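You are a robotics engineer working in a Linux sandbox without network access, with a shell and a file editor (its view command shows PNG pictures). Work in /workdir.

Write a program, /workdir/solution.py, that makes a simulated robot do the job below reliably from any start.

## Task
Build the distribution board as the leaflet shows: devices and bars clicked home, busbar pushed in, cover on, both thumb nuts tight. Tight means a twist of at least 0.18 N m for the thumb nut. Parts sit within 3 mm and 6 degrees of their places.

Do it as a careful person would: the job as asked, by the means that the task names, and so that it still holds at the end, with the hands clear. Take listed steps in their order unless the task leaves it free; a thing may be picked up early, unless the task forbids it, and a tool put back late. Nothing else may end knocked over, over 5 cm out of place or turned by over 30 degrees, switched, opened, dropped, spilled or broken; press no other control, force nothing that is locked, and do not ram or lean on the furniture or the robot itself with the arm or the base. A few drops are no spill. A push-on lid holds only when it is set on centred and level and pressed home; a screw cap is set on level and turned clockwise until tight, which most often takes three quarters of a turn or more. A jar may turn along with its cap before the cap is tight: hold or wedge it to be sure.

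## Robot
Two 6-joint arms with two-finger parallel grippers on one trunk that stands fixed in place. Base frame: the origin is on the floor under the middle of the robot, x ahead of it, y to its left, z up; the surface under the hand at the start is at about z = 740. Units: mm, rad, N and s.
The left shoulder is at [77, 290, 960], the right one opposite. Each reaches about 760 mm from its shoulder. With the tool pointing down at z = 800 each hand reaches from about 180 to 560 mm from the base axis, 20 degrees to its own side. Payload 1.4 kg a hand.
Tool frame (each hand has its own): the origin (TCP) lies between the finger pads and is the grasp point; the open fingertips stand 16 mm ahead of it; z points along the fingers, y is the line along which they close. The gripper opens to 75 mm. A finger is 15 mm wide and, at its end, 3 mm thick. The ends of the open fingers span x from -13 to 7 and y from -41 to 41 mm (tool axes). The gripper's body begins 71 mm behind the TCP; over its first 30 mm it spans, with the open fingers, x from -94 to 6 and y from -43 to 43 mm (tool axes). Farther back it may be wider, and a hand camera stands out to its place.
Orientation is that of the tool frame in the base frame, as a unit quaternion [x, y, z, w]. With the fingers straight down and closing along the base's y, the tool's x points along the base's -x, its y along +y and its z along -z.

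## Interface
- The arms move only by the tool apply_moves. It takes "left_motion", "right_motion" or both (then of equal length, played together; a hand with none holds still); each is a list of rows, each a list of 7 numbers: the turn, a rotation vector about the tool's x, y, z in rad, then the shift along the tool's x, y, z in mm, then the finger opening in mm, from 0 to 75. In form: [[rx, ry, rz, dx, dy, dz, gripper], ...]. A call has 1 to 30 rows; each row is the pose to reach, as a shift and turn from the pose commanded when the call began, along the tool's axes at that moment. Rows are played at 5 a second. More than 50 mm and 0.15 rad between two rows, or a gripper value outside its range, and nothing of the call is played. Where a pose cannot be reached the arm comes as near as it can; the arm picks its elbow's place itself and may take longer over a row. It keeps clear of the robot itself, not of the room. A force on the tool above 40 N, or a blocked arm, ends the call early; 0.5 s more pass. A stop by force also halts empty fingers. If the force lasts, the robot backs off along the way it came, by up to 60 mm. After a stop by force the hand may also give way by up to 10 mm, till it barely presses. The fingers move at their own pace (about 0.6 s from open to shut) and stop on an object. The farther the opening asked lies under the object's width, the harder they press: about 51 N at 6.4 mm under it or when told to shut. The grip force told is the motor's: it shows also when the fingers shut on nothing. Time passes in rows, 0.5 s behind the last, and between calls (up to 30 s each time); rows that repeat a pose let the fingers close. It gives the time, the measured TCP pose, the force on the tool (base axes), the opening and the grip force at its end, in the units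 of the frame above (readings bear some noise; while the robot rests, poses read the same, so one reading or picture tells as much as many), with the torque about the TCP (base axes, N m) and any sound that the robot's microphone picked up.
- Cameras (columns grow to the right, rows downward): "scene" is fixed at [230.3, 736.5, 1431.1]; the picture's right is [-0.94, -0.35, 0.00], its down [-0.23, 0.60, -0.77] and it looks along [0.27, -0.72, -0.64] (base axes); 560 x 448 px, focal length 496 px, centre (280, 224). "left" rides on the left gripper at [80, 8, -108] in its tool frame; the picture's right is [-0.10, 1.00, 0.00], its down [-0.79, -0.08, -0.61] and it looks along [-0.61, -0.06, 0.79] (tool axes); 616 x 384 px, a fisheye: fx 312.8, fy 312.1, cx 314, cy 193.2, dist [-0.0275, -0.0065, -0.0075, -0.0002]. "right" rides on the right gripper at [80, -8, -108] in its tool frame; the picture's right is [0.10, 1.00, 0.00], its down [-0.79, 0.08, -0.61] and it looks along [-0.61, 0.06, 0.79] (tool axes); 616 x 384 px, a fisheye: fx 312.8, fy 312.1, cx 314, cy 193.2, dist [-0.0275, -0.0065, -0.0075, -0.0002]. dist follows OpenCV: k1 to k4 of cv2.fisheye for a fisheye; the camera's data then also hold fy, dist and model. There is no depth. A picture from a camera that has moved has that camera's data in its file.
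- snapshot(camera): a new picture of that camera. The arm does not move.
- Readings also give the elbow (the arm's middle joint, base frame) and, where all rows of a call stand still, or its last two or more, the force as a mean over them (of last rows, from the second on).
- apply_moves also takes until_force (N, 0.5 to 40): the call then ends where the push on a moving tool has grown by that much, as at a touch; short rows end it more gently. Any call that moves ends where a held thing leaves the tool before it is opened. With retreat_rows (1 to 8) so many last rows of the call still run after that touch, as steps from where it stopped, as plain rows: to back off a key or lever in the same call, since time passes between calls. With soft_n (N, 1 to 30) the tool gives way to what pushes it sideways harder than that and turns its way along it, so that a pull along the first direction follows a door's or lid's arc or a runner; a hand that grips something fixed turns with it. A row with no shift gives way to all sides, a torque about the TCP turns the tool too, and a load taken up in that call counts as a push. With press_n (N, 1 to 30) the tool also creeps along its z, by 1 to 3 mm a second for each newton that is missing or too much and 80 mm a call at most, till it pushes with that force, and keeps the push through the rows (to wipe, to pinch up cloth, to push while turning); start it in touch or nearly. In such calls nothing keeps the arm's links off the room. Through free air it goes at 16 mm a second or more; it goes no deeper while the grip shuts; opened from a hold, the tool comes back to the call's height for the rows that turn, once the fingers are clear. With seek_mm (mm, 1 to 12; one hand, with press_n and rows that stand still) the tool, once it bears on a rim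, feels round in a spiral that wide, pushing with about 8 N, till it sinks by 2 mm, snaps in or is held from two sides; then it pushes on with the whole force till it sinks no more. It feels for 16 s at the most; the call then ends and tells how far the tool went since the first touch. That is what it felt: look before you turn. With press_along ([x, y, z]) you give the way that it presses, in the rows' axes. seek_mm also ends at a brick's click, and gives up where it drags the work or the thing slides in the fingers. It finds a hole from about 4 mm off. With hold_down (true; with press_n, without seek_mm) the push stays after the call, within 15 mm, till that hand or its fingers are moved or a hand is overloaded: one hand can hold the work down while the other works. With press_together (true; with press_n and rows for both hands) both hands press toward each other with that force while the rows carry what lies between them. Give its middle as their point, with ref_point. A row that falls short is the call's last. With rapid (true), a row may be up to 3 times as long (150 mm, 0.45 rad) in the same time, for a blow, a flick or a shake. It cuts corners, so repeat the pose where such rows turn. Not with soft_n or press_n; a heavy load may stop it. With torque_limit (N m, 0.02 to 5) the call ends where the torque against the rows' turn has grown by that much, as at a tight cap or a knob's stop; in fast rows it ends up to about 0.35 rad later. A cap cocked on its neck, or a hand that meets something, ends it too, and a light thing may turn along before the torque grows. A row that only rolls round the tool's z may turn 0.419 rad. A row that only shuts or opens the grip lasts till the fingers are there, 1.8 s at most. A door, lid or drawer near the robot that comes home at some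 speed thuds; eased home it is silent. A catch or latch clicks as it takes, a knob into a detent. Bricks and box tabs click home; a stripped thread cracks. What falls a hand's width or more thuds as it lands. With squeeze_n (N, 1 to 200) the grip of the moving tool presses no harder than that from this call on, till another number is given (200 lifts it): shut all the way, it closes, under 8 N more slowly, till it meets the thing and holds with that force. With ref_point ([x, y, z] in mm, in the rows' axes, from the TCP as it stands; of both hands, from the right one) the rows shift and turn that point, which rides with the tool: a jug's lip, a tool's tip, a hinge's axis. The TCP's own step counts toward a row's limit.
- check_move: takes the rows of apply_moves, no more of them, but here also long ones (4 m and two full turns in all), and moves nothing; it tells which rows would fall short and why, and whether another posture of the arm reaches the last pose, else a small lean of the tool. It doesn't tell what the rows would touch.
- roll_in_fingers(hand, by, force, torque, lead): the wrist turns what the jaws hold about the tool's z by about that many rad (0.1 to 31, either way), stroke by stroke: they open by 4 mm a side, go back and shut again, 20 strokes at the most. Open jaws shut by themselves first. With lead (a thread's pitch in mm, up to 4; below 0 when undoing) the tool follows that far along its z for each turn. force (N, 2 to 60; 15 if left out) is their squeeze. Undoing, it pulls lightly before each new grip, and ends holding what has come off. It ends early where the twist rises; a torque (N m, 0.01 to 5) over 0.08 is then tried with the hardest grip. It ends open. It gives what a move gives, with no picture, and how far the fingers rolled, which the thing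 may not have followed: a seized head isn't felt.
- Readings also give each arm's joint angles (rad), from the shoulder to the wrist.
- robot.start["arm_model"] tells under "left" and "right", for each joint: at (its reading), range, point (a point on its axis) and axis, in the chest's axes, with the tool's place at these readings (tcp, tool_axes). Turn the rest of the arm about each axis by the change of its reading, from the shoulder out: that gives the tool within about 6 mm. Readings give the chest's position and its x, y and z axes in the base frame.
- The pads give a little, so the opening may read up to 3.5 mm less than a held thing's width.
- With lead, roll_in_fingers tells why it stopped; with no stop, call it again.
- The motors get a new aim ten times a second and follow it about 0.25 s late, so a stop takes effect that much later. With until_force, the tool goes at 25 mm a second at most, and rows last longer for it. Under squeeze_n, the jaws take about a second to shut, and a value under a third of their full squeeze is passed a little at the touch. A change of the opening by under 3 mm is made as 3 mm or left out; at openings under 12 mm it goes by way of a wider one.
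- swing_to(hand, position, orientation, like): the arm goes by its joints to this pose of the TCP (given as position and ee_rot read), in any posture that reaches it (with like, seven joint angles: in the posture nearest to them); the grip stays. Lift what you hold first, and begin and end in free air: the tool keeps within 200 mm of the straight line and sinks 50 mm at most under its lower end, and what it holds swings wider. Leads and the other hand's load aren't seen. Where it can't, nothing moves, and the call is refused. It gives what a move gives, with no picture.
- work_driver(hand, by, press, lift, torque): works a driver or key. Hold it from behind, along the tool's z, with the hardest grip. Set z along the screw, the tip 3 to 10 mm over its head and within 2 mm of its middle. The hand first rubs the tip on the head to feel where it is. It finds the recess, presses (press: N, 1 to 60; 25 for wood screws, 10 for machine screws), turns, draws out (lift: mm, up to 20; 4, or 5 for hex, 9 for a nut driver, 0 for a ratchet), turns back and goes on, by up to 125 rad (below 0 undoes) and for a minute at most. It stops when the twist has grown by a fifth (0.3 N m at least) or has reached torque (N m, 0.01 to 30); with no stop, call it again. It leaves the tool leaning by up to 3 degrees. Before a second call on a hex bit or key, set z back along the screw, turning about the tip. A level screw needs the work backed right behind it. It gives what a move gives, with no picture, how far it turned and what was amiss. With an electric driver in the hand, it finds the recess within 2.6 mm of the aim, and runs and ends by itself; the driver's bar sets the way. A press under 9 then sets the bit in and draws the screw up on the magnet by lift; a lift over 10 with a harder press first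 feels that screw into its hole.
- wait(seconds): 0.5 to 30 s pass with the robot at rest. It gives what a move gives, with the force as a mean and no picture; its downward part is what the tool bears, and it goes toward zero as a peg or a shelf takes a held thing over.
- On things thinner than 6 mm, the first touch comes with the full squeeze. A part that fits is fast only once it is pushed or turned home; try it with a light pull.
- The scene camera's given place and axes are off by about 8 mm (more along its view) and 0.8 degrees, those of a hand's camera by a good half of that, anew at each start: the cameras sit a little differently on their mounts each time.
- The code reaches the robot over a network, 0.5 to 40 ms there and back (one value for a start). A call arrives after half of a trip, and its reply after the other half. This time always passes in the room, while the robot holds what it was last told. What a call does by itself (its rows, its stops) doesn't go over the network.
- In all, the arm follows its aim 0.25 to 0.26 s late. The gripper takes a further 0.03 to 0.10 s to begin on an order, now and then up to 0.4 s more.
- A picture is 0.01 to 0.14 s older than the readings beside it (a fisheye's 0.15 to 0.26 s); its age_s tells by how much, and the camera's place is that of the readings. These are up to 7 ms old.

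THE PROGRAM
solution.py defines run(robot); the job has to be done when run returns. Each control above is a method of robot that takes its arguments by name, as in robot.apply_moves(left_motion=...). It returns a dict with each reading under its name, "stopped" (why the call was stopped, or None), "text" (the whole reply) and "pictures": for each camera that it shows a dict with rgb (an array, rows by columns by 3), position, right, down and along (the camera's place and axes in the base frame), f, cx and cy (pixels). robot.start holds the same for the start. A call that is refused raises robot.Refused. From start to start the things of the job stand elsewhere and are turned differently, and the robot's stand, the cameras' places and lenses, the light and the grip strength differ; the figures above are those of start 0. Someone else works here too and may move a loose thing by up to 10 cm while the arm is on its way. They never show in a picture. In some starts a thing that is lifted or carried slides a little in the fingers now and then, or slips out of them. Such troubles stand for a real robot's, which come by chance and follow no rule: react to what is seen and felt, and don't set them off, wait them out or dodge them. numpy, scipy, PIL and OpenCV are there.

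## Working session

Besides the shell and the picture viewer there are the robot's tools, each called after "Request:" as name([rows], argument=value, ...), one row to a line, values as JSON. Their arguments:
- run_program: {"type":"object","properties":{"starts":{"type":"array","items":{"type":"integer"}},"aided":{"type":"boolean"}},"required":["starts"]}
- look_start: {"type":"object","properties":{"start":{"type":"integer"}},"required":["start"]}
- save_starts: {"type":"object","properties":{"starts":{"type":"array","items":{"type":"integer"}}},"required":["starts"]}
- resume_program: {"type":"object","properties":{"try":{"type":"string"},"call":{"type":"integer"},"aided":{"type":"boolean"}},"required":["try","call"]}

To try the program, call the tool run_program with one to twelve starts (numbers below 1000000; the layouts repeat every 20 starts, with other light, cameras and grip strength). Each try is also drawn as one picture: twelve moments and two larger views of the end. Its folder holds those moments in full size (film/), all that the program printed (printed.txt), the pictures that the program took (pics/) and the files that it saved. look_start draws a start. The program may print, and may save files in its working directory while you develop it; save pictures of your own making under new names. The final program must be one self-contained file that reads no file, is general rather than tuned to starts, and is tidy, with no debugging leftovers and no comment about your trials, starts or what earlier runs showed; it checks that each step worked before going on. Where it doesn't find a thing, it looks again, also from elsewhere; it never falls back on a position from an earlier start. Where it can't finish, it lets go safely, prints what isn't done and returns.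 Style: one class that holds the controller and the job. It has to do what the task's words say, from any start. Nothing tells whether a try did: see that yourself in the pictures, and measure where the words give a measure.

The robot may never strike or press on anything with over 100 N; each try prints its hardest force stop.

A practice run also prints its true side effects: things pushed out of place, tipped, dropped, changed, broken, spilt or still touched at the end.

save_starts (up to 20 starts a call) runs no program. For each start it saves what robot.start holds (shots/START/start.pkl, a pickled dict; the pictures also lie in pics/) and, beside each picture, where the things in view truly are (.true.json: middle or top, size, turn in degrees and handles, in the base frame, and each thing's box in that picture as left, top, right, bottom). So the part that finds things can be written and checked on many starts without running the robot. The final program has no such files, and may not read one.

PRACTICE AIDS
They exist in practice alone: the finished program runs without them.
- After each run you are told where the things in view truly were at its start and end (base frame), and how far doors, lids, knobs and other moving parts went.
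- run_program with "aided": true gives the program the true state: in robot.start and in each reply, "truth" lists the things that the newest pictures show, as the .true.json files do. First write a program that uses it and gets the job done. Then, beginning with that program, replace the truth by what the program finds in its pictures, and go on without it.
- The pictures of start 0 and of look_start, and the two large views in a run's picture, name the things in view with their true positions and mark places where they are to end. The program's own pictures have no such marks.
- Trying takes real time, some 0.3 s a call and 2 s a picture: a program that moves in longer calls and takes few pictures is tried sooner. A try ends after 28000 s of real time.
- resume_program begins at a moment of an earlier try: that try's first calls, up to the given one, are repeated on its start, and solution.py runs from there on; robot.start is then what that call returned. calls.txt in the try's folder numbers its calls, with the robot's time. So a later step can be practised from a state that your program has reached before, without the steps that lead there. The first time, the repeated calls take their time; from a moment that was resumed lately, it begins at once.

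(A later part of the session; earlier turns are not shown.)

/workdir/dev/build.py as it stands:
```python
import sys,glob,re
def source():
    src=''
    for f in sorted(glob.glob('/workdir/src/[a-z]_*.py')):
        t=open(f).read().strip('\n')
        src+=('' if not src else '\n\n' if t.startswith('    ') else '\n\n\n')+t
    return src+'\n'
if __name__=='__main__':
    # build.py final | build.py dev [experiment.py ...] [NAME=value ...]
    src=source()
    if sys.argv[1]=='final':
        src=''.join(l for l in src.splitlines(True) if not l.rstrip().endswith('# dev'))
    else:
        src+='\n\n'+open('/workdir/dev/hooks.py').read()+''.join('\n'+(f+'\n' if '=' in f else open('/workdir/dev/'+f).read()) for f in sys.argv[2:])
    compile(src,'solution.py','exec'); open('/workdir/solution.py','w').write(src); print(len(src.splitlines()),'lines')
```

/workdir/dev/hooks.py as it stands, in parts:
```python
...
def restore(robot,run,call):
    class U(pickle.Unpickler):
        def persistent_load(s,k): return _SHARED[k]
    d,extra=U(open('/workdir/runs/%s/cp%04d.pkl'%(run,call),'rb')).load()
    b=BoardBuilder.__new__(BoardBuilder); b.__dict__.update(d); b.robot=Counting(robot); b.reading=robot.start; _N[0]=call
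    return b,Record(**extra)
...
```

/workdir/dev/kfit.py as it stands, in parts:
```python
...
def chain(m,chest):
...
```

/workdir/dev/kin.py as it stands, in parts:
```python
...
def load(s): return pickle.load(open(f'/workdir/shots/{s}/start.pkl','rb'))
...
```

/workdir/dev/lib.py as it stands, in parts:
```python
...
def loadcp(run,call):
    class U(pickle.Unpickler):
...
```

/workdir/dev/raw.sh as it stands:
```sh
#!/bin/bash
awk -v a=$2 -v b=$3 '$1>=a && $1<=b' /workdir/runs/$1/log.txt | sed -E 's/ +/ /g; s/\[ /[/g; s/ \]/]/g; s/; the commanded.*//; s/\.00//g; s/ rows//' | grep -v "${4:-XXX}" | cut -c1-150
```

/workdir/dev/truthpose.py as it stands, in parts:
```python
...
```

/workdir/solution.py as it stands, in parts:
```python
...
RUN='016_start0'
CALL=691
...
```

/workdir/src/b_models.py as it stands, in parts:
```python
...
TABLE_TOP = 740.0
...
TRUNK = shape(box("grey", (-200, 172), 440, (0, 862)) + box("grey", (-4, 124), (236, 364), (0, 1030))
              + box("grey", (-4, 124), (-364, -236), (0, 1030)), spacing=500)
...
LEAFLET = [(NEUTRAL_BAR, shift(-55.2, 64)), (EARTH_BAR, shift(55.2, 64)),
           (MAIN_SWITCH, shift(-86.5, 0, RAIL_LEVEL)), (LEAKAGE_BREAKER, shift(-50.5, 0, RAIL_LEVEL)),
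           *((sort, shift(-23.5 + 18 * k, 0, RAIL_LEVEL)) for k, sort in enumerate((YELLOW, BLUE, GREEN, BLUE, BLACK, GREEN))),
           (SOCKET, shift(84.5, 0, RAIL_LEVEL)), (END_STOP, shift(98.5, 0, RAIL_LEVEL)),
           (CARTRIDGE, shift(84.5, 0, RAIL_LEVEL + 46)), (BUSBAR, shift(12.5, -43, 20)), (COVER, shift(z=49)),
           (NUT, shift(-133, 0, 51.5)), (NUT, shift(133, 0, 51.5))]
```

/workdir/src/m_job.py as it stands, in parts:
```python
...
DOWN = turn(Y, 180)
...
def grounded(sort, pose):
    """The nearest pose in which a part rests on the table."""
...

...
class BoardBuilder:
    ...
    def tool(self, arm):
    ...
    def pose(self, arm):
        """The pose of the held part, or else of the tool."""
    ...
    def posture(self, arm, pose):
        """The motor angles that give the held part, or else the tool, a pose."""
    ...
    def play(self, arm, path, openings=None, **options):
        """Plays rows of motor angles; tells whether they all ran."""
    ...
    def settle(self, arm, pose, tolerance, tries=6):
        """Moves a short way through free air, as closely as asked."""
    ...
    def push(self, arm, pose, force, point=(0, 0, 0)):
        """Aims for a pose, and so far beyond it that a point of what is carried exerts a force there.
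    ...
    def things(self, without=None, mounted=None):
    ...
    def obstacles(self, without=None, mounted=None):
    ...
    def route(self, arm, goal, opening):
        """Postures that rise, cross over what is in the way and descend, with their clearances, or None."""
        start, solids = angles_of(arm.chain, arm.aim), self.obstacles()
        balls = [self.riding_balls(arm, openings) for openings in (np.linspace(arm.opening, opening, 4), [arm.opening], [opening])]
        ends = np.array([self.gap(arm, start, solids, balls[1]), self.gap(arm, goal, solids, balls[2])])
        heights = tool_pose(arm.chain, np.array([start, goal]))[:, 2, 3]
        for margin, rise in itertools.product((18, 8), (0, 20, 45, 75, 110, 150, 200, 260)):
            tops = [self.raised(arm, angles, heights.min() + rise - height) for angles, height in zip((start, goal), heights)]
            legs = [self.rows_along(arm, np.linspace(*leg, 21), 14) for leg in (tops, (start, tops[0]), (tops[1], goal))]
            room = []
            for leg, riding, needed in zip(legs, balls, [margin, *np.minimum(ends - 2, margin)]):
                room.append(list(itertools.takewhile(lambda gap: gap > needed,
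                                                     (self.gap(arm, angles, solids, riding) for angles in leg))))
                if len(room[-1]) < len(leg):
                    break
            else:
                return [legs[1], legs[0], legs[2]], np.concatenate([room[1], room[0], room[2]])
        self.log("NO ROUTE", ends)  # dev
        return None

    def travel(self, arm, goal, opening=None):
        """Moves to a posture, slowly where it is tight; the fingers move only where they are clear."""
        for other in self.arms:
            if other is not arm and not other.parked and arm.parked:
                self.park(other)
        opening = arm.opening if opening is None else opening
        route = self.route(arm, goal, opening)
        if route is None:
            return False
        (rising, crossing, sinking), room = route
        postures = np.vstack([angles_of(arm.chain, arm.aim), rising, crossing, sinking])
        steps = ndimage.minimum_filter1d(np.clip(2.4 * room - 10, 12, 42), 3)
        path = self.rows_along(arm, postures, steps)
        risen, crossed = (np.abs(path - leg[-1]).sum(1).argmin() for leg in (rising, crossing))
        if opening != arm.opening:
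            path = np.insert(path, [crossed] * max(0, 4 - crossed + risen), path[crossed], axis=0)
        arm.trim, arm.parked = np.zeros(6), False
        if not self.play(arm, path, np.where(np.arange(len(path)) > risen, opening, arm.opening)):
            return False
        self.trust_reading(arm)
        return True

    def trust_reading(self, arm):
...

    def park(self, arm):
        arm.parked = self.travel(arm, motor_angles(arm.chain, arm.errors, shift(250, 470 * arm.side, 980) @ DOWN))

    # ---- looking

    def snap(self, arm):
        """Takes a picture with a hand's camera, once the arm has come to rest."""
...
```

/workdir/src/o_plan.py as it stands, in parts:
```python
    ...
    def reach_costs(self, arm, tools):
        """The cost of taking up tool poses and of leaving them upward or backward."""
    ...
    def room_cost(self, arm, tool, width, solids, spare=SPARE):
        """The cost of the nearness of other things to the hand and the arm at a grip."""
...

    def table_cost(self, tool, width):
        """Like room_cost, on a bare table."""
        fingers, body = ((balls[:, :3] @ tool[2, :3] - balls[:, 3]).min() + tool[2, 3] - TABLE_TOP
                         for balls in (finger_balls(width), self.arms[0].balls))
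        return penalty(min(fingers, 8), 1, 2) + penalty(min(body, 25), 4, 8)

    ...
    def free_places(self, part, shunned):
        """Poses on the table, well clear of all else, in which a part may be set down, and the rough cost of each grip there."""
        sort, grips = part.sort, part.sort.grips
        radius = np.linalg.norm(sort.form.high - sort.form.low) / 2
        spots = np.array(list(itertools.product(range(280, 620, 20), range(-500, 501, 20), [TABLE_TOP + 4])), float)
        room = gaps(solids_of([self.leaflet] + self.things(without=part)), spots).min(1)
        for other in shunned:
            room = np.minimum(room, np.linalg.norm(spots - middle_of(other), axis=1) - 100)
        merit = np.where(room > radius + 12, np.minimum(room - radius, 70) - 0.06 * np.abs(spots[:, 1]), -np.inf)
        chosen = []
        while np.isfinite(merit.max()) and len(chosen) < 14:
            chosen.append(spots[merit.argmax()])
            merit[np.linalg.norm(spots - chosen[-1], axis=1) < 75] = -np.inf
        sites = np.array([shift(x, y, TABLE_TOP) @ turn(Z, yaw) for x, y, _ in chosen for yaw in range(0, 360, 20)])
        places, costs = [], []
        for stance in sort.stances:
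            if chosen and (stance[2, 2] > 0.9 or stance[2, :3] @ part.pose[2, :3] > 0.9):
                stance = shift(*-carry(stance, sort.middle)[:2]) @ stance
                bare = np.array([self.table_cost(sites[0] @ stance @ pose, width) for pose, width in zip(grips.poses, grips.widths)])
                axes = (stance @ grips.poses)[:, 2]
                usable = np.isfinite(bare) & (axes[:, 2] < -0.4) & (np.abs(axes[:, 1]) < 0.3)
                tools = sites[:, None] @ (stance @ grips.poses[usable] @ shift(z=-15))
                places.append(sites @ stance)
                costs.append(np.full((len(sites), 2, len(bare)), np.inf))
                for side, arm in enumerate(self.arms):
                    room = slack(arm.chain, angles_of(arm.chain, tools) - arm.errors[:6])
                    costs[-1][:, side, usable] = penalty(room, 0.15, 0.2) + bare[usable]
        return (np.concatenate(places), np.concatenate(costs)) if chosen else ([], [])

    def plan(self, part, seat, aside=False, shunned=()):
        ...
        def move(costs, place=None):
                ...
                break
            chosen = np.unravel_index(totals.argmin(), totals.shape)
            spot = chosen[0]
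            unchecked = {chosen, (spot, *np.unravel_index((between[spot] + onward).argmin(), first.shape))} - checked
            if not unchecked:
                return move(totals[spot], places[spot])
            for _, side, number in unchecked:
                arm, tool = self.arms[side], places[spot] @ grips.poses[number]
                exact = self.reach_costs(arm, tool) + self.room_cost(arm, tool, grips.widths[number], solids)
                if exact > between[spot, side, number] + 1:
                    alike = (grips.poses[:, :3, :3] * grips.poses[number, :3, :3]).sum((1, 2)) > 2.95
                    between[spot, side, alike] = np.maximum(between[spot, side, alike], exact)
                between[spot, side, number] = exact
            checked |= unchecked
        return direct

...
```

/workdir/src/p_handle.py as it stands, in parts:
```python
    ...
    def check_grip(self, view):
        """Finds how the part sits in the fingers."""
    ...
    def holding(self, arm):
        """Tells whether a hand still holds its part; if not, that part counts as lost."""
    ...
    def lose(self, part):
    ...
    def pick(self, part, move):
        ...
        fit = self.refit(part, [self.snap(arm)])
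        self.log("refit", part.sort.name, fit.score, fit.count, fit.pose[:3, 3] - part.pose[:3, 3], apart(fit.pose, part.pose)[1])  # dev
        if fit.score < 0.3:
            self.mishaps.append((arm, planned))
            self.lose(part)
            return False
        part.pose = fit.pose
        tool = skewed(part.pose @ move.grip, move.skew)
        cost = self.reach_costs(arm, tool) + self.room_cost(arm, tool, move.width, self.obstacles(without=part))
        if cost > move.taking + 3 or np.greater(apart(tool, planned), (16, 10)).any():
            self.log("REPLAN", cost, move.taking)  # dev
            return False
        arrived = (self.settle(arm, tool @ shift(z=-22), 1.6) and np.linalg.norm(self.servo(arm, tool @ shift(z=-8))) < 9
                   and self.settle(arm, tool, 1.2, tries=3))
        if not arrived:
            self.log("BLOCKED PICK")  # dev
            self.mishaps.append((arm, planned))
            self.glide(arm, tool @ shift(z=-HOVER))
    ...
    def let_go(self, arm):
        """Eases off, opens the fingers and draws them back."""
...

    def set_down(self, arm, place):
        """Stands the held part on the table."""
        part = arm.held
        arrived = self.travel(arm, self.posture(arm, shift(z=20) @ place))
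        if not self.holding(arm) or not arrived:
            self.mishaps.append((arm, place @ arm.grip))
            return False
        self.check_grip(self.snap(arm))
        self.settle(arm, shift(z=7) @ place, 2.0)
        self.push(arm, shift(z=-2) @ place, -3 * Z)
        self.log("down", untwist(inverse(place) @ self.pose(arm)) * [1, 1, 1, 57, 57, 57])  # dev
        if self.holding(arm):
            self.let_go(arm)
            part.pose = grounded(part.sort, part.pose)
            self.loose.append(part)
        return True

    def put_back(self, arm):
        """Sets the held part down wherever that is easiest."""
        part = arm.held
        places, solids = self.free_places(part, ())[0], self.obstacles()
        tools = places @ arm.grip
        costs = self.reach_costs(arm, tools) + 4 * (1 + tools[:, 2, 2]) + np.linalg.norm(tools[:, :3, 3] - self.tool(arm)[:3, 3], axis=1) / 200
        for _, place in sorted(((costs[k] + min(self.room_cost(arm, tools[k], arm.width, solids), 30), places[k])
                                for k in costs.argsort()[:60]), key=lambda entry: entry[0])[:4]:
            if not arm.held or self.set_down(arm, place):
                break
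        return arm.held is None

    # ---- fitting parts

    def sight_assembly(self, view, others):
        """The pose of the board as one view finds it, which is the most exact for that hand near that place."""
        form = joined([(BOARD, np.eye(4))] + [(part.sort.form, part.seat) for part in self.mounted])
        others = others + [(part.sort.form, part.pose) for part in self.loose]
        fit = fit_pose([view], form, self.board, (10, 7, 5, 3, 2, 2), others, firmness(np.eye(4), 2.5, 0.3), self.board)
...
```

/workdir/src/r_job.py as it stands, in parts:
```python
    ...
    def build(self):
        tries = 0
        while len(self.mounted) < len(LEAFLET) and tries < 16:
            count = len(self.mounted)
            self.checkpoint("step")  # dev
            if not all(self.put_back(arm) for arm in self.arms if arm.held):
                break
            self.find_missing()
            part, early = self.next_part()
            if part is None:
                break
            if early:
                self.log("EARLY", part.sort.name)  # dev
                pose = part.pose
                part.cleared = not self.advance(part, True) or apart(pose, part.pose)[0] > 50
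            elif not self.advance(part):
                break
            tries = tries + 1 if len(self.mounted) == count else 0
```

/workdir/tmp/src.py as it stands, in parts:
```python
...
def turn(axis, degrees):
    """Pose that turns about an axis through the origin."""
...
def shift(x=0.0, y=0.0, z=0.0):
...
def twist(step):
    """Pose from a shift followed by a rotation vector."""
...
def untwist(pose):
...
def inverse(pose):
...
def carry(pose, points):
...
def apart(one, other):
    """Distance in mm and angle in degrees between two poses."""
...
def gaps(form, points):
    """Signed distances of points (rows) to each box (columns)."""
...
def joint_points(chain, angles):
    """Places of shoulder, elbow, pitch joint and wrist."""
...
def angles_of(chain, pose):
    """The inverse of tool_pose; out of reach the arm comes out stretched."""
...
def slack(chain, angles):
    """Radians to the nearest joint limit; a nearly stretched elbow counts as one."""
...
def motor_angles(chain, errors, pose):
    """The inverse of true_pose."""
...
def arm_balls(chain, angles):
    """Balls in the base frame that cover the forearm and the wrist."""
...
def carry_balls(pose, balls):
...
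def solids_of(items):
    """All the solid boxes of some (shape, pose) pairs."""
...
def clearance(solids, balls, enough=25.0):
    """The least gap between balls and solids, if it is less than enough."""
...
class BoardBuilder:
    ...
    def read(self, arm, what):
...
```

View /workdir/runs/018_start0/film.png

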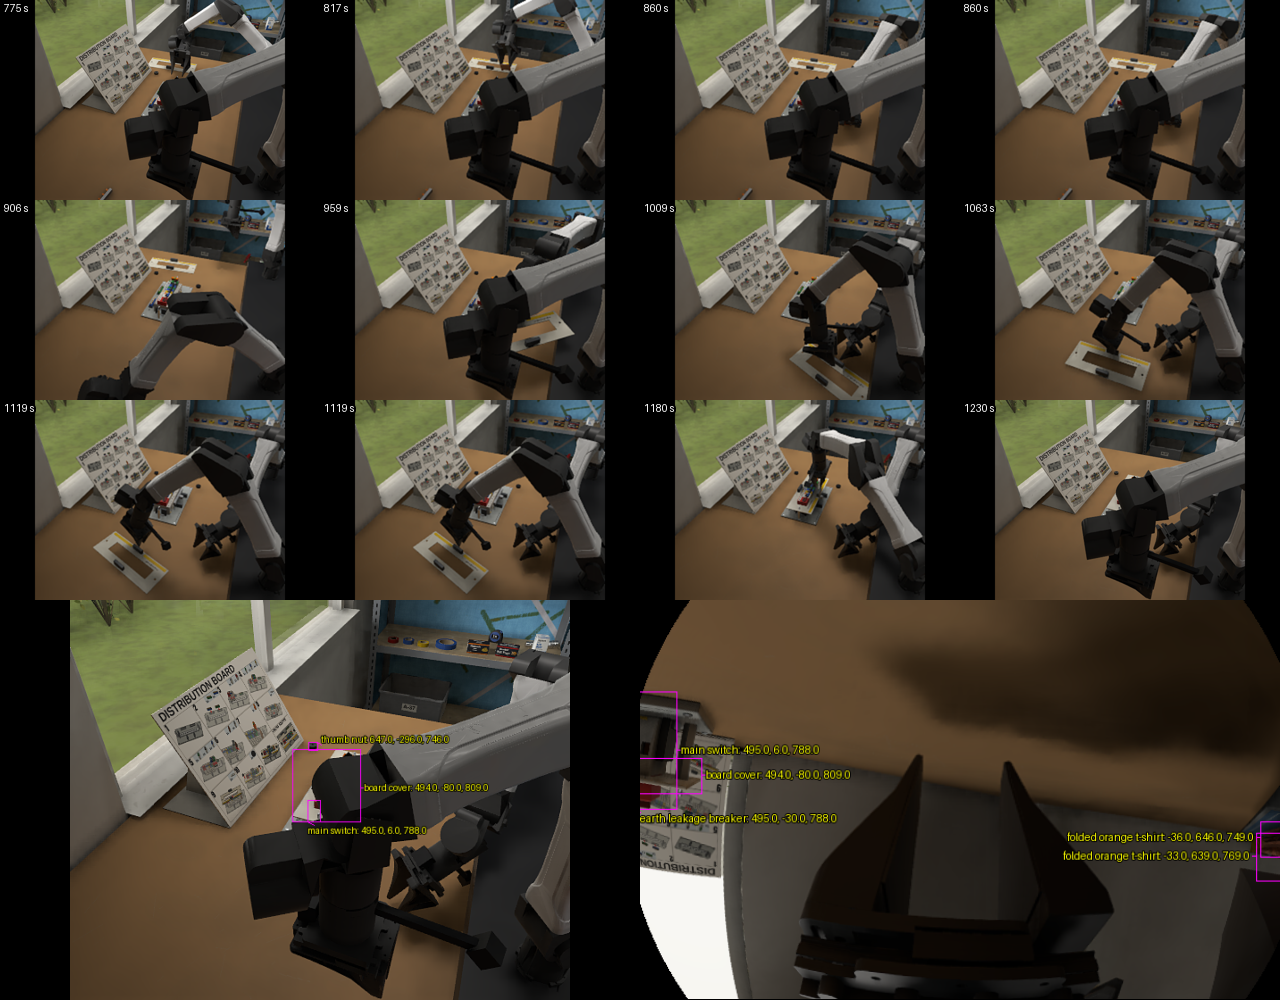

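```bash
cd /workdir && grep -h "out of reach" runs/01[678]*/log.txt | sed -E 's/.* g [0-9.]+ +//' | sed -E 's/[0-9]+/N/g' | sort | uniq -c; grep -m3 "out of reach" runs/018_start0/log.txt; grep -c "out of reach" runs/01[678]*/log.txt; cat > tmp/t.py <<'E'
exec(open('/workdir/dev/lib.py').read())
b,e=loadcp('018_start0',861)
T=solids_of([(TRUNK,np.eye(4))])
for arm in b.arms:
    a=angles_of(arm.chain,arm.aim); print(arm.name,a,slack(arm.chain,a)); print(joint_points(arm.chain,a)); print(arm.aim)
    print(gaps(T,arm_balls(arm.chain,a)[:,:3]).min(1)-arm_balls(arm.chain,a)[:,3], clearance(T,carry_balls(arm.aim,arm.balls),200)); print(arm.chain.limits)
E
python tmp/t.py; cat dev/why.py | head -5; python - <<'E'
import pickle
s=pickle.load(open('/workdir/shots/0/start.pkl','rb')); print(s.keys()); print(s['arm_model']['right'].keys())
E
```

```text
     10 left hand out of reach, approached as far as the arm can: row N (row N: the arm would meet the other arm; short by N.N mm and N.N rad)
      3 right hand out of reach, approached as far as the arm can: row N (row N: joint N at its end (N is at the shoulder); short by N.N mm and N.N rad)
     21 right hand out of reach, approached as far as the arm can: row N (row N: the arm would meet the robot's body; short by N.N mm and N.N rad)
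974.3   #859 r 4 rows [283.1 194.3 773.5] err [ 6.   5.  -5.3] F [ 1.6  0.9 -0.7] w 21.50 g 0.00  right hand out of reach, approached as far as the arm can: row 4 (row 4: the arm would meet the robot's body; short by 6.0 mm and 0.0 rad)
975.3   #860 r 24 rows [282.9 193.5 772.6] err [-160.6  464.7 -168.5] F [-0.6  0.3 -0.3] w 21.50 g 0.20  right hand out of reach, approached as far as the arm can: row 1 (row 1: the arm would meet the robot's body; short by 12.0 mm and 0.0 rad)
977.0   #861 l 9 rows [318.1 289.1 867.7] err [12.5 80.1 62.1] F [-0.2  0.2 -1.2] w 21.10 g 0.00  left hand out of reach, approached as far as the arm can: row 6 (row 6: the arm would meet the other arm; short by 9.0 mm and 0.017 rad)
runs/016_start0/log.txt:0
runs/016_start10/log.txt:0
runs/016_start11/log.txt:0
runs/016_start13/log.txt:3
runs/017_start0/log.txt:0
runs/018_start0/log.txt:31
right [ 1.27  0.85  1.48 -0.01 -0.5   0.36] 1.0391009234698785
[[  65.97 -280.91  959.9 ]
 [ 125.22  -91.34 1133.78]
 [ 179.49   82.28  959.03]
 [ 195.53  133.6   908.13]]
[[ -0.45  -0.62   0.65 282.9 ]
 [ -0.4    0.79   0.47 193.5 ]
 [ -0.8   -0.05  -0.6  772.6 ]
 [  0.     0.     0.     1.  ]]
[133.05 164.09 135.67  91.98  52.32   9.78  50.84] -18.31931439985624
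[[-2.58 -1.54 -0.21 -1.3  -1.54 -2.06]
 [ 3.02  2.06  2.81  1.78  1.54  2.06]]
left [-0.1   0.04  1.99  0.96  0.23 -0.55] 0.8206316929108268
[[  79.91  297.97  959.9 ]
 [  91.08  296.83 1223.66]
 [ 316.03  273.91 1111.82]
 [ 327.46  272.74 1038.72]]
[[ -0.87  -0.46   0.17 318.1 ]
 [ -0.43   0.88   0.21 289.1 ]
 [ -0.25   0.11  -0.96 867.7 ]
 [  0.     0.     0.     1.  ]]
[148.66 123.8  120.34 140.21 163.73 161.65 216.09] 75.78332397096831
[[-3.02 -1.54 -0.21 -1.3  -1.54 -2.06]
 [ 2.58  2.06  2.81  1.78  1.54  2.06]]
import sys
exec(open('/workdir/dev/lib.py').read()); exec(open('/workdir/dev/truthpose.py').read())
s=int(sys.argv[1])
st=pickle.load(open(f'/workdir/shots/{s}/start.pkl','rb')); b=BoardBuilder(Record(start=st))
T=json.load(open(f'/workdir/shots/{s}/pics/000_scene.true.json'))['things']; b.loose=parts_from_truth(T)
dict_keys(['stopped', 'text', 'clock', 'left_position', 'left_ee_rot', 'left_ft_force', 'left_ft_torque', 'left_width', 'left_grasp_force', 'left_joint angles', 'left_elbow', 'right_position', 'right_ee_rot', 'right_ft_force', 'right_ft_torque', 'right_width', 'right_grasp_force', 'right_joint angles', 'right_elbow', 'chest position', 'chest axes', 'pictures', 'arm_model'])
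dict_keys(['at', 'range', 'point', 'axis', 'slides', 'tcp', 'tool_axes'])
```

```bash
cd /workdir && python - <<'E'
def sub(f,a,b,n=1):
    s=open(f).read(); assert s.count(a)>=1,(f,a); open(f,'w').write(s.replace(a,b,n))
m='src/m_job.py'
sub(m,'''        for margin, rise in itertools.product((18, 8), (0, 20, 45, 75, 110, 150, 200, 260)):
''','''        for margin, rise in itertools.product((18, 8) if ends[1] > 0 else (), (0, 20, 45, 75, 110, 150, 200, 260)):
''')
sub(m,'''        if not self.play(arm, path, np.where(np.arange(len(path)) > risen, opening, arm.opening)):
            return False
''','''        if not self.play(arm, path, np.where(np.arange(len(path)) > risen, opening, arm.opening)):
            if "robot's body" in self.reading["text"]:
                self.play(arm, [angles_of(arm.chain, shift(30, 0, 25) @ arm.aim)])
            return False
''')
sub(m,'''    def park(self, arm):
        arm.parked = self.travel(arm, motor_angles(arm.chain, arm.errors, shift(250, 470 * arm.side, 980) @ DOWN))
''','''    def park(self, arm):
        rest = motor_angles(arm.chain, arm.errors, shift(250, 470 * arm.side, 980) @ DOWN)
        arm.parked = any(self.travel(arm, rest) for _ in range(3))
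''')
o='src/o_plan.py'
sub(o,'''        room = gaps(solids_of([self.leaflet] + self.things(without=part)), spots).min(1)
''','''        room = gaps(solids_of([self.leaflet, (TRUNK, np.eye(4))] + self.things(without=part)), spots).min(1)
        room = np.minimum(room, 600 - np.abs(spots[:, 1]))
''')
p='src/p_handle.py'
s=open(p).read(); a=s.index('    def set_down'); b=s.index('    # ---- fitting parts')
s=s[:a]+'''    def set_down(self, arm, place):
        """Stands the held part on the table; tells whether the hand is free."""
        part = arm.held
        arrived = self.travel(arm, self.posture(arm, shift(z=20) @ place))
        if self.holding(arm) and arrived:
            self.check_grip(self.snap(arm))
        if not (arm.held and arrived and np.isfinite(self.holding_cost(arm, place @ arm.grip, arm.width, self.obstacles(), 0.7))):
            self.mishaps.append((arm, place @ arm.grip))
            return arm.held is None
        self.settle(arm, shift(z=7) @ place, 2.0)
        self.push(arm, shift(z=-2) @ place, -3 * Z)
        self.log("down", untwist(inverse(place) @ self.pose(arm)) * [1, 1, 1, 57, 57, 57])  # dev
        if self.holding(arm):
            self.let_go(arm)
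            self.loose.append(part)
            part.pose = grounded(part.sort, part.pose)
            if apart(part.pose, place)[1] > 15:
                self.lose(part)
        return True

    def put_back(self, arm):
        """Sets the held part down wherever that is easiest, tilted if it has turned too far in the fingers."""
        part, solids = arm.held, self.obstacles()
        level = self.free_places(part, ())[0]
        tilted = DOWN @ inverse(arm.grip)
        tilted = shift(*-carry(tilted, part.sort.middle)[:2], -carry(tilted, part.sort.form.corners)[..., 2].min()) @ tilted
        places = np.concatenate([level, [shift(*carry(place, part.sort.middle)[:2], TABLE_TOP) @ turn(Z, 40 * k) @ tilted
                                         for k, place in enumerate(level)]])
        tools = places @ arm.grip
        costs = (self.reach_costs(arm, tools) + np.linalg.norm(tools[:, :3, 3] - self.tool(arm)[:3, 3], axis=1) / 200
                 + np.repeat((0, 15), len(level)) + [self.table_cost(tool, arm.width) for tool in tools])
        options = [(costs[k] + self.room_cost(arm, tools[k], arm.width, solids), k) for k in costs.argsort()[:80]]
        return any(self.set_down(arm, places[k]) for cost, k in sorted(options)[:2] if np.isfinite(cost))

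'''+s[b:]
s=s.replace('''        cost = self.reach_costs(arm, tool) + self.room_cost(arm, tool, move.width, self.obstacles(without=part))
''','''        cost = self.holding_cost(arm, tool, move.width, self.obstacles(without=part))
''')
s=s.replace('''self.holding_cost(arm, place @ arm.grip, arm.width, self.obstacles(), 0.7)''','''self.holding_cost(arm, shift(z=4) @ place @ arm.grip, arm.width, self.obstacles())''')
open(p,'w').write(s)
sub(o,'''    def table_cost(''','''    def holding_cost(self, arm, tool, width, solids):
        return self.reach_costs(arm, tool) + self.room_cost(arm, tool, width, solids)

    def table_cost(''')
sub(o,'exact = self.reach_costs(arm, tool) + self.room_cost(arm, tool, grips.widths[number], solids)','exact = self.holding_cost(arm, tool, grips.widths[number], solids)')
sub('src/r_job.py','''            if not all(self.put_back(arm) for arm in self.arms if arm.held):
''','''            if not all(any(self.put_back(arm) for _ in range(3)) for arm in self.arms if arm.held):
''')
E
cat > dev/e8.py <<'E'
def run(robot):
    b,_=restore(robot,RUN,CALL); b.gauge=shift(-4.82,4.91); b.mishaps=[]
    for s,_ in LEAFLET: s.grips=None
    b.park(b.arms[0]); b.log('parked',b.arms[0].parked)
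    b.build()
    for arm in b.arms: b.park(arm)
E
grep "CHECKPOINT step" runs/018_start0/log.txt | awk '$1>1150' | head -2; head -2 runs/018_start0/calls.txt; grep -B1 -A1 " 1151.0 s" runs/018_start0/calls.txt
```

```text
1151.0 CHECKPOINT step 1017
1156.6 CHECKPOINT step 1018
1 2.4 s apply_moves
2 4.7 s apply_moves
1015 1150.3 s apply_moves
1016 1151.0 s apply_moves
1017 1151.0 s snapshot
1018 1156.6 s apply_moves
```

```bash
cd /workdir && python dev/build.py dev truthpose.py SURVEY_ONLY=False e6.py "RUN='018_start0'" CALL=1017 LIMIT=1500 e8.py
```

```text
1630 lines
```

Request:
resume_program(try="018_start0", call=1017, aided=true)

```text
start 0: the program ran to its end; ended at 1239 s after 45 calls; force stops 0; side effects: none; picture: runs/019_start0/film.png
truly, at the start (base frame, mm): comb busbar middle [634.0, -9.0, 747.0], turned -99.0 degrees; board cover middle [593.0, -426.0, 751.0], turned 4.0 degrees; main switch middle [457.0, 382.0, 758.0], turned 11.0 degrees; earth leakage breaker middle [328.0, -39.0, 758.0], turned 179.0 degrees; circuit breaker middle [635.0, 300.0, 777.0], turned -114.0 degrees; circuit breaker middle [533.0, 124.0, 777.0], turned -89.0 degrees; circuit breaker middle [350.0, 192.0, 777.0], turned -97.0 degrees; circuit breaker middle [389.0, 286.0, 777.0], turned -90.0 degrees; circuit breaker middle [349.0, 122.0, 777.0], turned -84.0 degrees; circuit breaker middle [495.0, 176.0, 777.0], turned -61.0 degrees; arrester socket middle [341.0, -409.0, 749.0], turned 178.0 degrees; end stop middle [242.0, -192.0, 745.0], turned -166.0 degrees; arrester cartridge middle [332.0, -146.0, 747.0], turned -19.0 degrees; neutral bar middle [546.0, -283.0, 747.0], turned -140.0 degrees; earth bar middle [624.0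, 142.0, 747.0], turned 73.0 degrees; thumb nut middle [386.0, -252.0, 746.0], turned -71.0 degrees
truly, at the end (base frame, mm): comb busbar middle [448.0, -94.0, 776.0], turned -90.0 degrees; board cover middle [494.0, -80.0, 809.0], turned -90.0 degrees; main switch middle [495.0, 6.0, 788.0], turned -90.0 degrees; earth leakage breaker middle [495.0, -30.0, 788.0], turned -90.0 degrees; circuit breaker middle [495.0, -57.0, 788.0], turned -90.0 degrees; circuit breaker middle [495.0, -75.0, 788.0], turned -90.0 degrees; circuit breaker middle [495.0, -93.0, 788.0], turned -90.0 degrees; circuit breaker middle [495.0, -111.0, 788.0], turned -90.0 degrees; circuit breaker middle [495.0, -129.0, 788.0], turned -90.0 degrees; circuit breaker middle [495.0, -147.0, 788.0], turned -90.0 degrees; arrester cartridge middle [495.0, -166.0, 813.0], turned -91.0 degrees; thumb nut middle [386.0, -252.0, 746.0], turned -71.0 degrees; thumb nut middle [647.0, -296.0, 746.0], turned -55.0 degrees; folded orange t-shirt middle [-33.0, 639.0, 769.0], turned 1.0 degrees; folded orange t-shirt middle [-36.0, 646.0, 749.0], turned -1.0 degrees
```

```bash
cd /workdir; dev/raw.sh 019_start0 0 1175 | cut -c1-220 | head -20
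```

```text
1151.8 #1018 r 24 [280.1 190.4 770.7] err [-161.9 461.8 -171.6] F [-0.6 0.3 -0.7] w 56.40 g 0.10 right hand out of reach, approached as far as the arm
1152.5 #1019 r 1 [280.7 190.1 770.8] err [-29.4 -0.3 -24.9] F [-0.1 0.1 -0.2] w 56.40 g 0.20 right hand out of reach, approached as far as the arm can
1153.3 #1020 r 24 [280.7 190.1 770.9] err [-160.3 460.9 -169.8] F [0. 0.1 -0.4] w 56.40 g 0.20 right hand out of reach, approached as far as the arm c
1154.0 #1021 r 1 [280.7 190.2 770.9] err [-30. 0.1 -25.] F [0.4 0.7 0.1] w 56.40 g 0.10 right hand out of reach, approached as far as the arm can: row
1154.8 #1022 r 24 [280.7 190.2 770.9] err [-160.3 461. -169.9] F [0. 0.2 -0.3] w 56.40 g 0.10 right hand out of reach, approached as far as the arm ca
1155.5 #1023 r 1 [280.7 190.2 771.] err [-30. -0. -24.9] F [-0.1 -0.4 0.] w 56.40 g 0 right hand out of reach, approached as far as the arm can: row 1
1155.5 parked False
1155.5 CHECKPOINT step 1023
1155.5 PLAN thumb nut right 10.36 w 25.30 lean 0 0 skew 0 at [382. -248. 746.] [280. 0. 740.] real 284 cpu 4
1159.8 #1024 r 24 [280.8 190.3 771.2] err [-123. 392.5 -139.5] F [-1. 0. 0.] w 56.40 g 0.10 right hand out of reach, approached as far as the arm can:
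1160.5 #1025 r 1 [281.2 192. 772.3] err [-29.6 1.7 -23.9] F [-0.5 -1.4 -0.6] w 35.50 g 0 right hand out of reach, approached as far as the arm can: ro
1160.5 CHECKPOINT step 1025
1160.5 PLAN thumb nut right 10.36 w 25.30 lean 0 0 skew 0 at [382. -248. 746.] [280. 0. 740.] real 289 cpu 8
1164.5 #1026 r 24 [281.4 192.1 772.5] err [-134.2 343.6 -134.4] F [0.4 0.2 0.2] w 35.50 g 0.10 right hand out of reach, approached as far as the arm c
1165.2 #1027 r 1 [281.4 192.1 772.5] err [-30. -0. -25.] F [0.1 -0.1 -0.5] w 35.50 g 0 right hand out of reach, approached as far as the arm can: row 
1165.2 CHECKPOINT step 1027
1165.2 PLAN thumb nut right 10.40 w 25.30 lean 0 0 skew 0 at [382. -248. 746.] [280. 0. 740.] real 295 cpu 11
1169.0 #1028 r 24 [281.3 192.2 772.7] err [-113.2 414.5 -148.1] F [0.2 1.5 0.6] w 35.50 g 0.10 right hand out of reach, approached as far as the arm c
1169.7 #1029 r 1 [281.3 192.2 772.7] err [-30. -0. -25.] F [0. 0. 0.] w 35.50 g 0 right hand out of reach, approached as far as the arm can: row 1 (ro
1169.7 CHECKPOINT step 1029
```

```bash
cd /workdir && grep -m2 "out of reach" runs/019_start0/log.txt | cut -c130-; cat > dev/e9.py <<'E'
def run(robot):
    b,_=restore(robot,RUN,CALL); arm=b.arms[0]
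    for name,T in [(str(d),shift(*d)@arm.aim) for d in [(40,0,0),(-10,0,0),(0,-40,0),(0,40,0),(0,0,40),(100,0,100),(0,0,3),(3,0,0),(0,3,0),(0,-3,0)]]+[('tool %s'%(d,),arm.aim@twist(d)) for d in [(0,0,0,0,0,0),(0,0,10,0,0,0),(0,0,0,0,0,.3),(0,0,0,0,0,-.3),(0,0,0,0,.15,0),(0,0,0,0,-.15,0),(0,0,0,.15,0,0),(0,0,0,-.15,0,0)]]:
        s=untwist(inverse(arm.aim)@T); r=robot.check_move(right_motion=[[*s[3:],*s[:3],21.5]]); b.log(name,r['text'][:260].replace('\n',' | '))
    b.log(list(r.keys()))
    T=shift(350,0,950)@DOWN
    try:
        r=robot.swing_to(hand='right',position=T[:3,3].tolist(),orientation=Rotation.from_matrix(T[:3,:3]).as_quat().tolist()); b.log(r['text'])
    except robot.Refused as e: b.log('refused',e)
E
python dev/build.py dev "RUN='018_start0'" CALL=1017 e9.py
```

```text
h, approached as far as the arm can: row 1 (row 1: the arm would meet the robot's body; short by 12.0 mm and 0.0 rad)
pproached as far as the arm can: row 1 (row 1: the arm would meet the robot's body; short by 39.0 mm and 0.0 rad)
1580 lines
```

Request:
resume_program(try="018_start0", call=1017)

```text
start 0: the program ran to its end; ended at 1151 s after 19 calls; force stops 0; side effects: none; picture: runs/020_start0/film.png
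truly, at the start (base frame, mm): comb busbar middle [634.0, -9.0, 747.0], turned -99.0 degrees; board cover middle [593.0, -426.0, 751.0], turned 4.0 degrees; main switch middle [457.0, 382.0, 758.0], turned 11.0 degrees; earth leakage breaker middle [328.0, -39.0, 758.0], turned 179.0 degrees; circuit breaker middle [635.0, 300.0, 777.0], turned -114.0 degrees; circuit breaker middle [533.0, 124.0, 777.0], turned -89.0 degrees; circuit breaker middle [350.0, 192.0, 777.0], turned -97.0 degrees; circuit breaker middle [389.0, 286.0, 777.0], turned -90.0 degrees; circuit breaker middle [349.0, 122.0, 777.0], turned -84.0 degrees; circuit breaker middle [495.0, 176.0, 777.0], turned -61.0 degrees; arrester socket middle [341.0, -409.0, 749.0], turned 178.0 degrees; end stop middle [242.0, -192.0, 745.0], turned -166.0 degrees; arrester cartridge middle [332.0, -146.0, 747.0], turned -19.0 degrees; neutral bar middle [546.0, -283.0, 747.0], turned -140.0 degrees; earth bar middle [624.0, 142.0, 747.0], turned 73.0 degrees; thumb nut middle [386.0, -252.0, 746.0], turned -71.0 degrees
truly, at the end (base frame, mm): comb busbar middle [448.0, -94.0, 776.0], turned -90.0 degrees; board cover middle [494.0, -80.0, 809.0], turned -90.0 degrees; main switch middle [495.0, 6.0, 788.0], turned -90.0 degrees; earth leakage breaker middle [495.0, -30.0, 788.0], turned -90.0 degrees; circuit breaker middle [495.0, -57.0, 788.0], turned -90.0 degrees; circuit breaker middle [495.0, -75.0, 788.0], turned -90.0 degrees; circuit breaker middle [495.0, -93.0, 788.0], turned -90.0 degrees; circuit breaker middle [495.0, -111.0, 788.0], turned -90.0 degrees; circuit breaker middle [495.0, -129.0, 788.0], turned -90.0 degrees; circuit breaker middle [495.0, -147.0, 788.0], turned -90.0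 degrees; arrester cartridge middle [495.0, -166.0, 813.0], turned -91.0 degrees; thumb nut middle [386.0, -252.0, 746.0], turned -71.0 degrees; thumb nut middle [647.0, -296.0, 746.0], turned -55.0 degrees; leaflet middle [787.0, -113.0, 873.0], turned -91.0 degrees
```

```bash
cd /workdir && cut -c1-300 runs/020_start0/log.txt | grep -v "^left\|^chest"
```

```text
1151.0 (40, 0, 0) every row is in reach
1151.0 (-10, 0, 0) right hand would fall short: row 1 (row 1: the arm would meet the robot's body; short by 9.0 mm and 0.0 rad; no clear posture reaches the last pose from here; it does with the tool turned by [0.122, 0.105, 0.209] rad about the base axes)
1151.0 (0, -40, 0) every row is in reach
1151.0 (0, 40, 0) right hand would fall short: row 1 (row 1: the arm would meet the robot's body; short by 14.0 mm and 0.0 rad; no clear posture reaches the last pose from here; it does with the tool turned by [0.122, 0.105, 0.209] rad about the base axes)
1151.0 (0, 0, 40) right hand would fall short: row 1 (row 1: the arm would meet the robot's body; short by 41.0 mm and 0.0 rad; no clear posture reaches the last pose from here; it does with the tool turned by [0.192, -0.07, 0.157] rad about the base axes)
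1151.0 (100, 0, 100) right hand would fall short: row 1 (row 1: the arm would meet the robot's body; short by 140.0 mm and 0.0 rad; no clear posture reaches the last pose from here; it does with the tool turned by [0.122, 0.105, 0.209] rad about the base axes)
1151.0 (0, 0, 3) every row is in reach
1151.0 (3, 0, 0) every row is in reach
1151.0 (0, 3, 0) every row is in reach
1151.0 (0, -3, 0) every row is in reach
1151.0 tool (0, 0, 0, 0, 0, 0) every row is in reach
1151.0 tool (0, 0, 10, 0, 0, 0) every row is in reach
1151.0 tool (0, 0, 0, 0, 0, 0.3) right hand would fall short: row 1 (row 1: the arm would meet the robot's body; short by 0.0 mm and 0.157 rad; no clear posture reaches the last pose from here; it does with the tool turned by [0.157, 0.035, 0.209] rad about the base axes)
1151.0 tool (0, 0, 0, 0, 0, -0.3) every row is in reach
1151.0 tool (0, 0, 0, 0, 0.15, 0) right hand would fall short: row 1 (row 1: the arm would meet the robot's body; short by 0.0 mm and 0.157 rad; no clear posture reaches the last pose from here; it does with the tool turned by [0.14, 0.122, 0.175] rad about the base axes)
1151.0 tool (0, 0, 0, 0, -0.15, 0) every row is in reach
1151.0 tool (0, 0, 0, 0.15, 0, 0) right hand would fall short: row 1 (row 1: the arm would meet the robot's body; short by 0.0 mm and 0.122 rad; no clear posture reaches the last pose from here; it does with the tool turned by [0.122, 0.105, 0.209] rad about the base axes)
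1151.0 tool (0, 0, 0, -0.15, 0, 0) every row is in reach
1151.0 ['stopped', 'text', 'every row is in reach', 'pictures']
1151.0 refused it found no way there; nothing moved
```

```bash
cd /workdir && sed -i 's/shift(30, 0, 25) @ arm.aim/shift(35) @ arm.aim/' src/m_job.py && python dev/build.py dev truthpose.py SURVEY_ONLY=False e6.py "RUN='018_start0'" CALL=1017 LIMIT=1500 e8.py
```

```text
1630 lines
```

Request:
resume_program(try="018_start0", call=1017, aided=true)

```text
start 0: the program ran to its end; ended at 1234 s after 24 calls; force stops 0; side effects: none; picture: runs/021_start0/film.png
truly, at the start (base frame, mm): comb busbar middle [634.0, -9.0, 747.0], turned -99.0 degrees; board cover middle [593.0, -426.0, 751.0], turned 4.0 degrees; main switch middle [457.0, 382.0, 758.0], turned 11.0 degrees; earth leakage breaker middle [328.0, -39.0, 758.0], turned 179.0 degrees; circuit breaker middle [635.0, 300.0, 777.0], turned -114.0 degrees; circuit breaker middle [533.0, 124.0, 777.0], turned -89.0 degrees; circuit breaker middle [350.0, 192.0, 777.0], turned -97.0 degrees; circuit breaker middle [389.0, 286.0, 777.0], turned -90.0 degrees; circuit breaker middle [349.0, 122.0, 777.0], turned -84.0 degrees; circuit breaker middle [495.0, 176.0, 777.0], turned -61.0 degrees; arrester socket middle [341.0, -409.0, 749.0], turned 178.0 degrees; end stop middle [242.0, -192.0, 745.0], turned -166.0 degrees; arrester cartridge middle [332.0, -146.0, 747.0], turned -19.0 degrees; neutral bar middle [546.0, -283.0, 747.0], turned -140.0 degrees; earth bar middle [624.0, 142.0, 747.0], turned 73.0 degrees; thumb nut middle [386.0, -252.0, 746.0], turned -71.0 degrees
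truly, at the end (base frame, mm): comb busbar middle [448.0, -94.0, 776.0], turned -90.0 degrees; board cover middle [494.0, -80.0, 809.0], turned -90.0 degrees; main switch middle [495.0, 6.0, 788.0], turned -90.0 degrees; earth leakage breaker middle [495.0, -30.0, 788.0], turned -90.0 degrees; circuit breaker middle [495.0, -57.0, 788.0], turned -90.0 degrees; circuit breaker middle [495.0, -75.0, 788.0], turned -90.0 degrees; circuit breaker middle [495.0, -93.0, 788.0], turned -90.0 degrees; circuit breaker middle [495.0, -111.0, 788.0], turned -90.0 degrees; circuit breaker middle [495.0, -129.0, 788.0], turned -90.0 degrees; circuit breaker middle [495.0, -147.0, 788.0], turned -90.0 degrees; arrester cartridge middle [495.0, -166.0, 813.0], turned -91.0 degrees; thumb nut middle [386.0, -252.0, 746.0], turned -71.0 degrees; thumb nut middle [647.0, -296.0, 746.0], turned -55.0 degrees; folded orange t-shirt middle [-33.0, 639.0, 769.0], turned 1.0 degrees; folded orange t-shirt middle [-36.0, 646.0, 749.0], turned -1.0 degrees
```

```bash
cd /workdir; grep -E "PLAN|refit| grip|SHORT|INSPECT|LOST|NONE|ROUTE|ROLL|heard|stopped|parked|rror" runs/021_start0/log.txt | sed -E 's/ +/ /g' | cut -c1-330 | head -50
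```

```text
1154.5 parked False
1154.5 PLAN thumb nut right 10.36 w 25.30 lean 0.00 0.00 skew 0 at [ 382. -248. 746.] [280. 0. 740.] real 9 cpu 5
1159.3 PLAN thumb nut right 10.36 w 25.30 lean 0.00 0.00 skew 0 at [ 382. -248. 746.] [280. 0. 740.] real 14 cpu 9
1164.2 PLAN thumb nut right 10.40 w 25.30 lean 0.00 0.00 skew 0 at [ 382. -248. 746.] [280. 0. 740.] real 21 cpu 12
1168.8 PLAN thumb nut right 10.60 w 25.30 lean 0.00 0.00 skew 0 at [ 382. -248. 746.] [280. 0. 740.] real 27 cpu 16
1173.4 PLAN thumb nut right 10.63 w 25.30 lean 0.00 0.00 skew 0 at [ 382. -248. 746.] [280. 0. 740.] real 33 cpu 20
1177.8 PLAN thumb nut right 10.64 w 25.30 lean 0.00 0.00 skew 0 at [ 382. -248. 746.] [280. 0. 740.] real 39 cpu 24
1182.3 PLAN thumb nut right 10.72 w 25.30 lean 0.00 0.00 skew 0 at [ 382. -248. 746.] [280. 0. 740.] real 45 cpu 27
1186.7 PLAN thumb nut right 10.81 w 25.30 lean 5.00 5.00 skew 0 at [ 382. -248. 746.] [280. 0. 740.] real 51 cpu 31
1191.2 PLAN thumb nut right 11.30 w 25.30 lean 30.00 30.00 skew 0 at [ 382. -248. 746.] [280. -80. 740.] real 57 cpu 35
1195.6 PLAN thumb nut right 11.37 w 25.30 lean 30.00 30.00 skew 0 at [ 382. -248. 746.] [280. 80. 740.] real 63 cpu 39
1200.1 PLAN thumb nut right 11.40 w 25.30 lean 30.00 30.00 skew 0 at [ 382. -248. 746.] [280. 80. 740.] real 70 cpu 43
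1204.8 PLAN thumb nut right 11.57 w 25.30 lean 30.00 30.00 skew 0 at [ 382. -248. 746.] [280. -80. 740.] real 76 cpu 47
1209.4 PLAN thumb nut right 11.92 w 25.30 lean 30.00 30.00 skew 0 at [ 382. -248. 746.] [280. -80. 740.] real 83 cpu 51
1214.1 PLAN thumb nut right 12.87 w 25.30 lean 30.00 30.00 skew 0 at [ 382. -248. 746.] [280. 80. 740.] real 90 cpu 54
1218.7 PLAN thumb nut right 12.86 w 25.30 lean 30.00 30.00 skew 0 at [ 382. -248. 746.] [280. 80. 740.] real 96 cpu 58
1223.2 PLAN thumb nut right 12.87 w 25.30 lean 30.00 30.00 skew 0 at [ 382. -248. 746.] [280. 80. 740.] real 102 cpu 62
```

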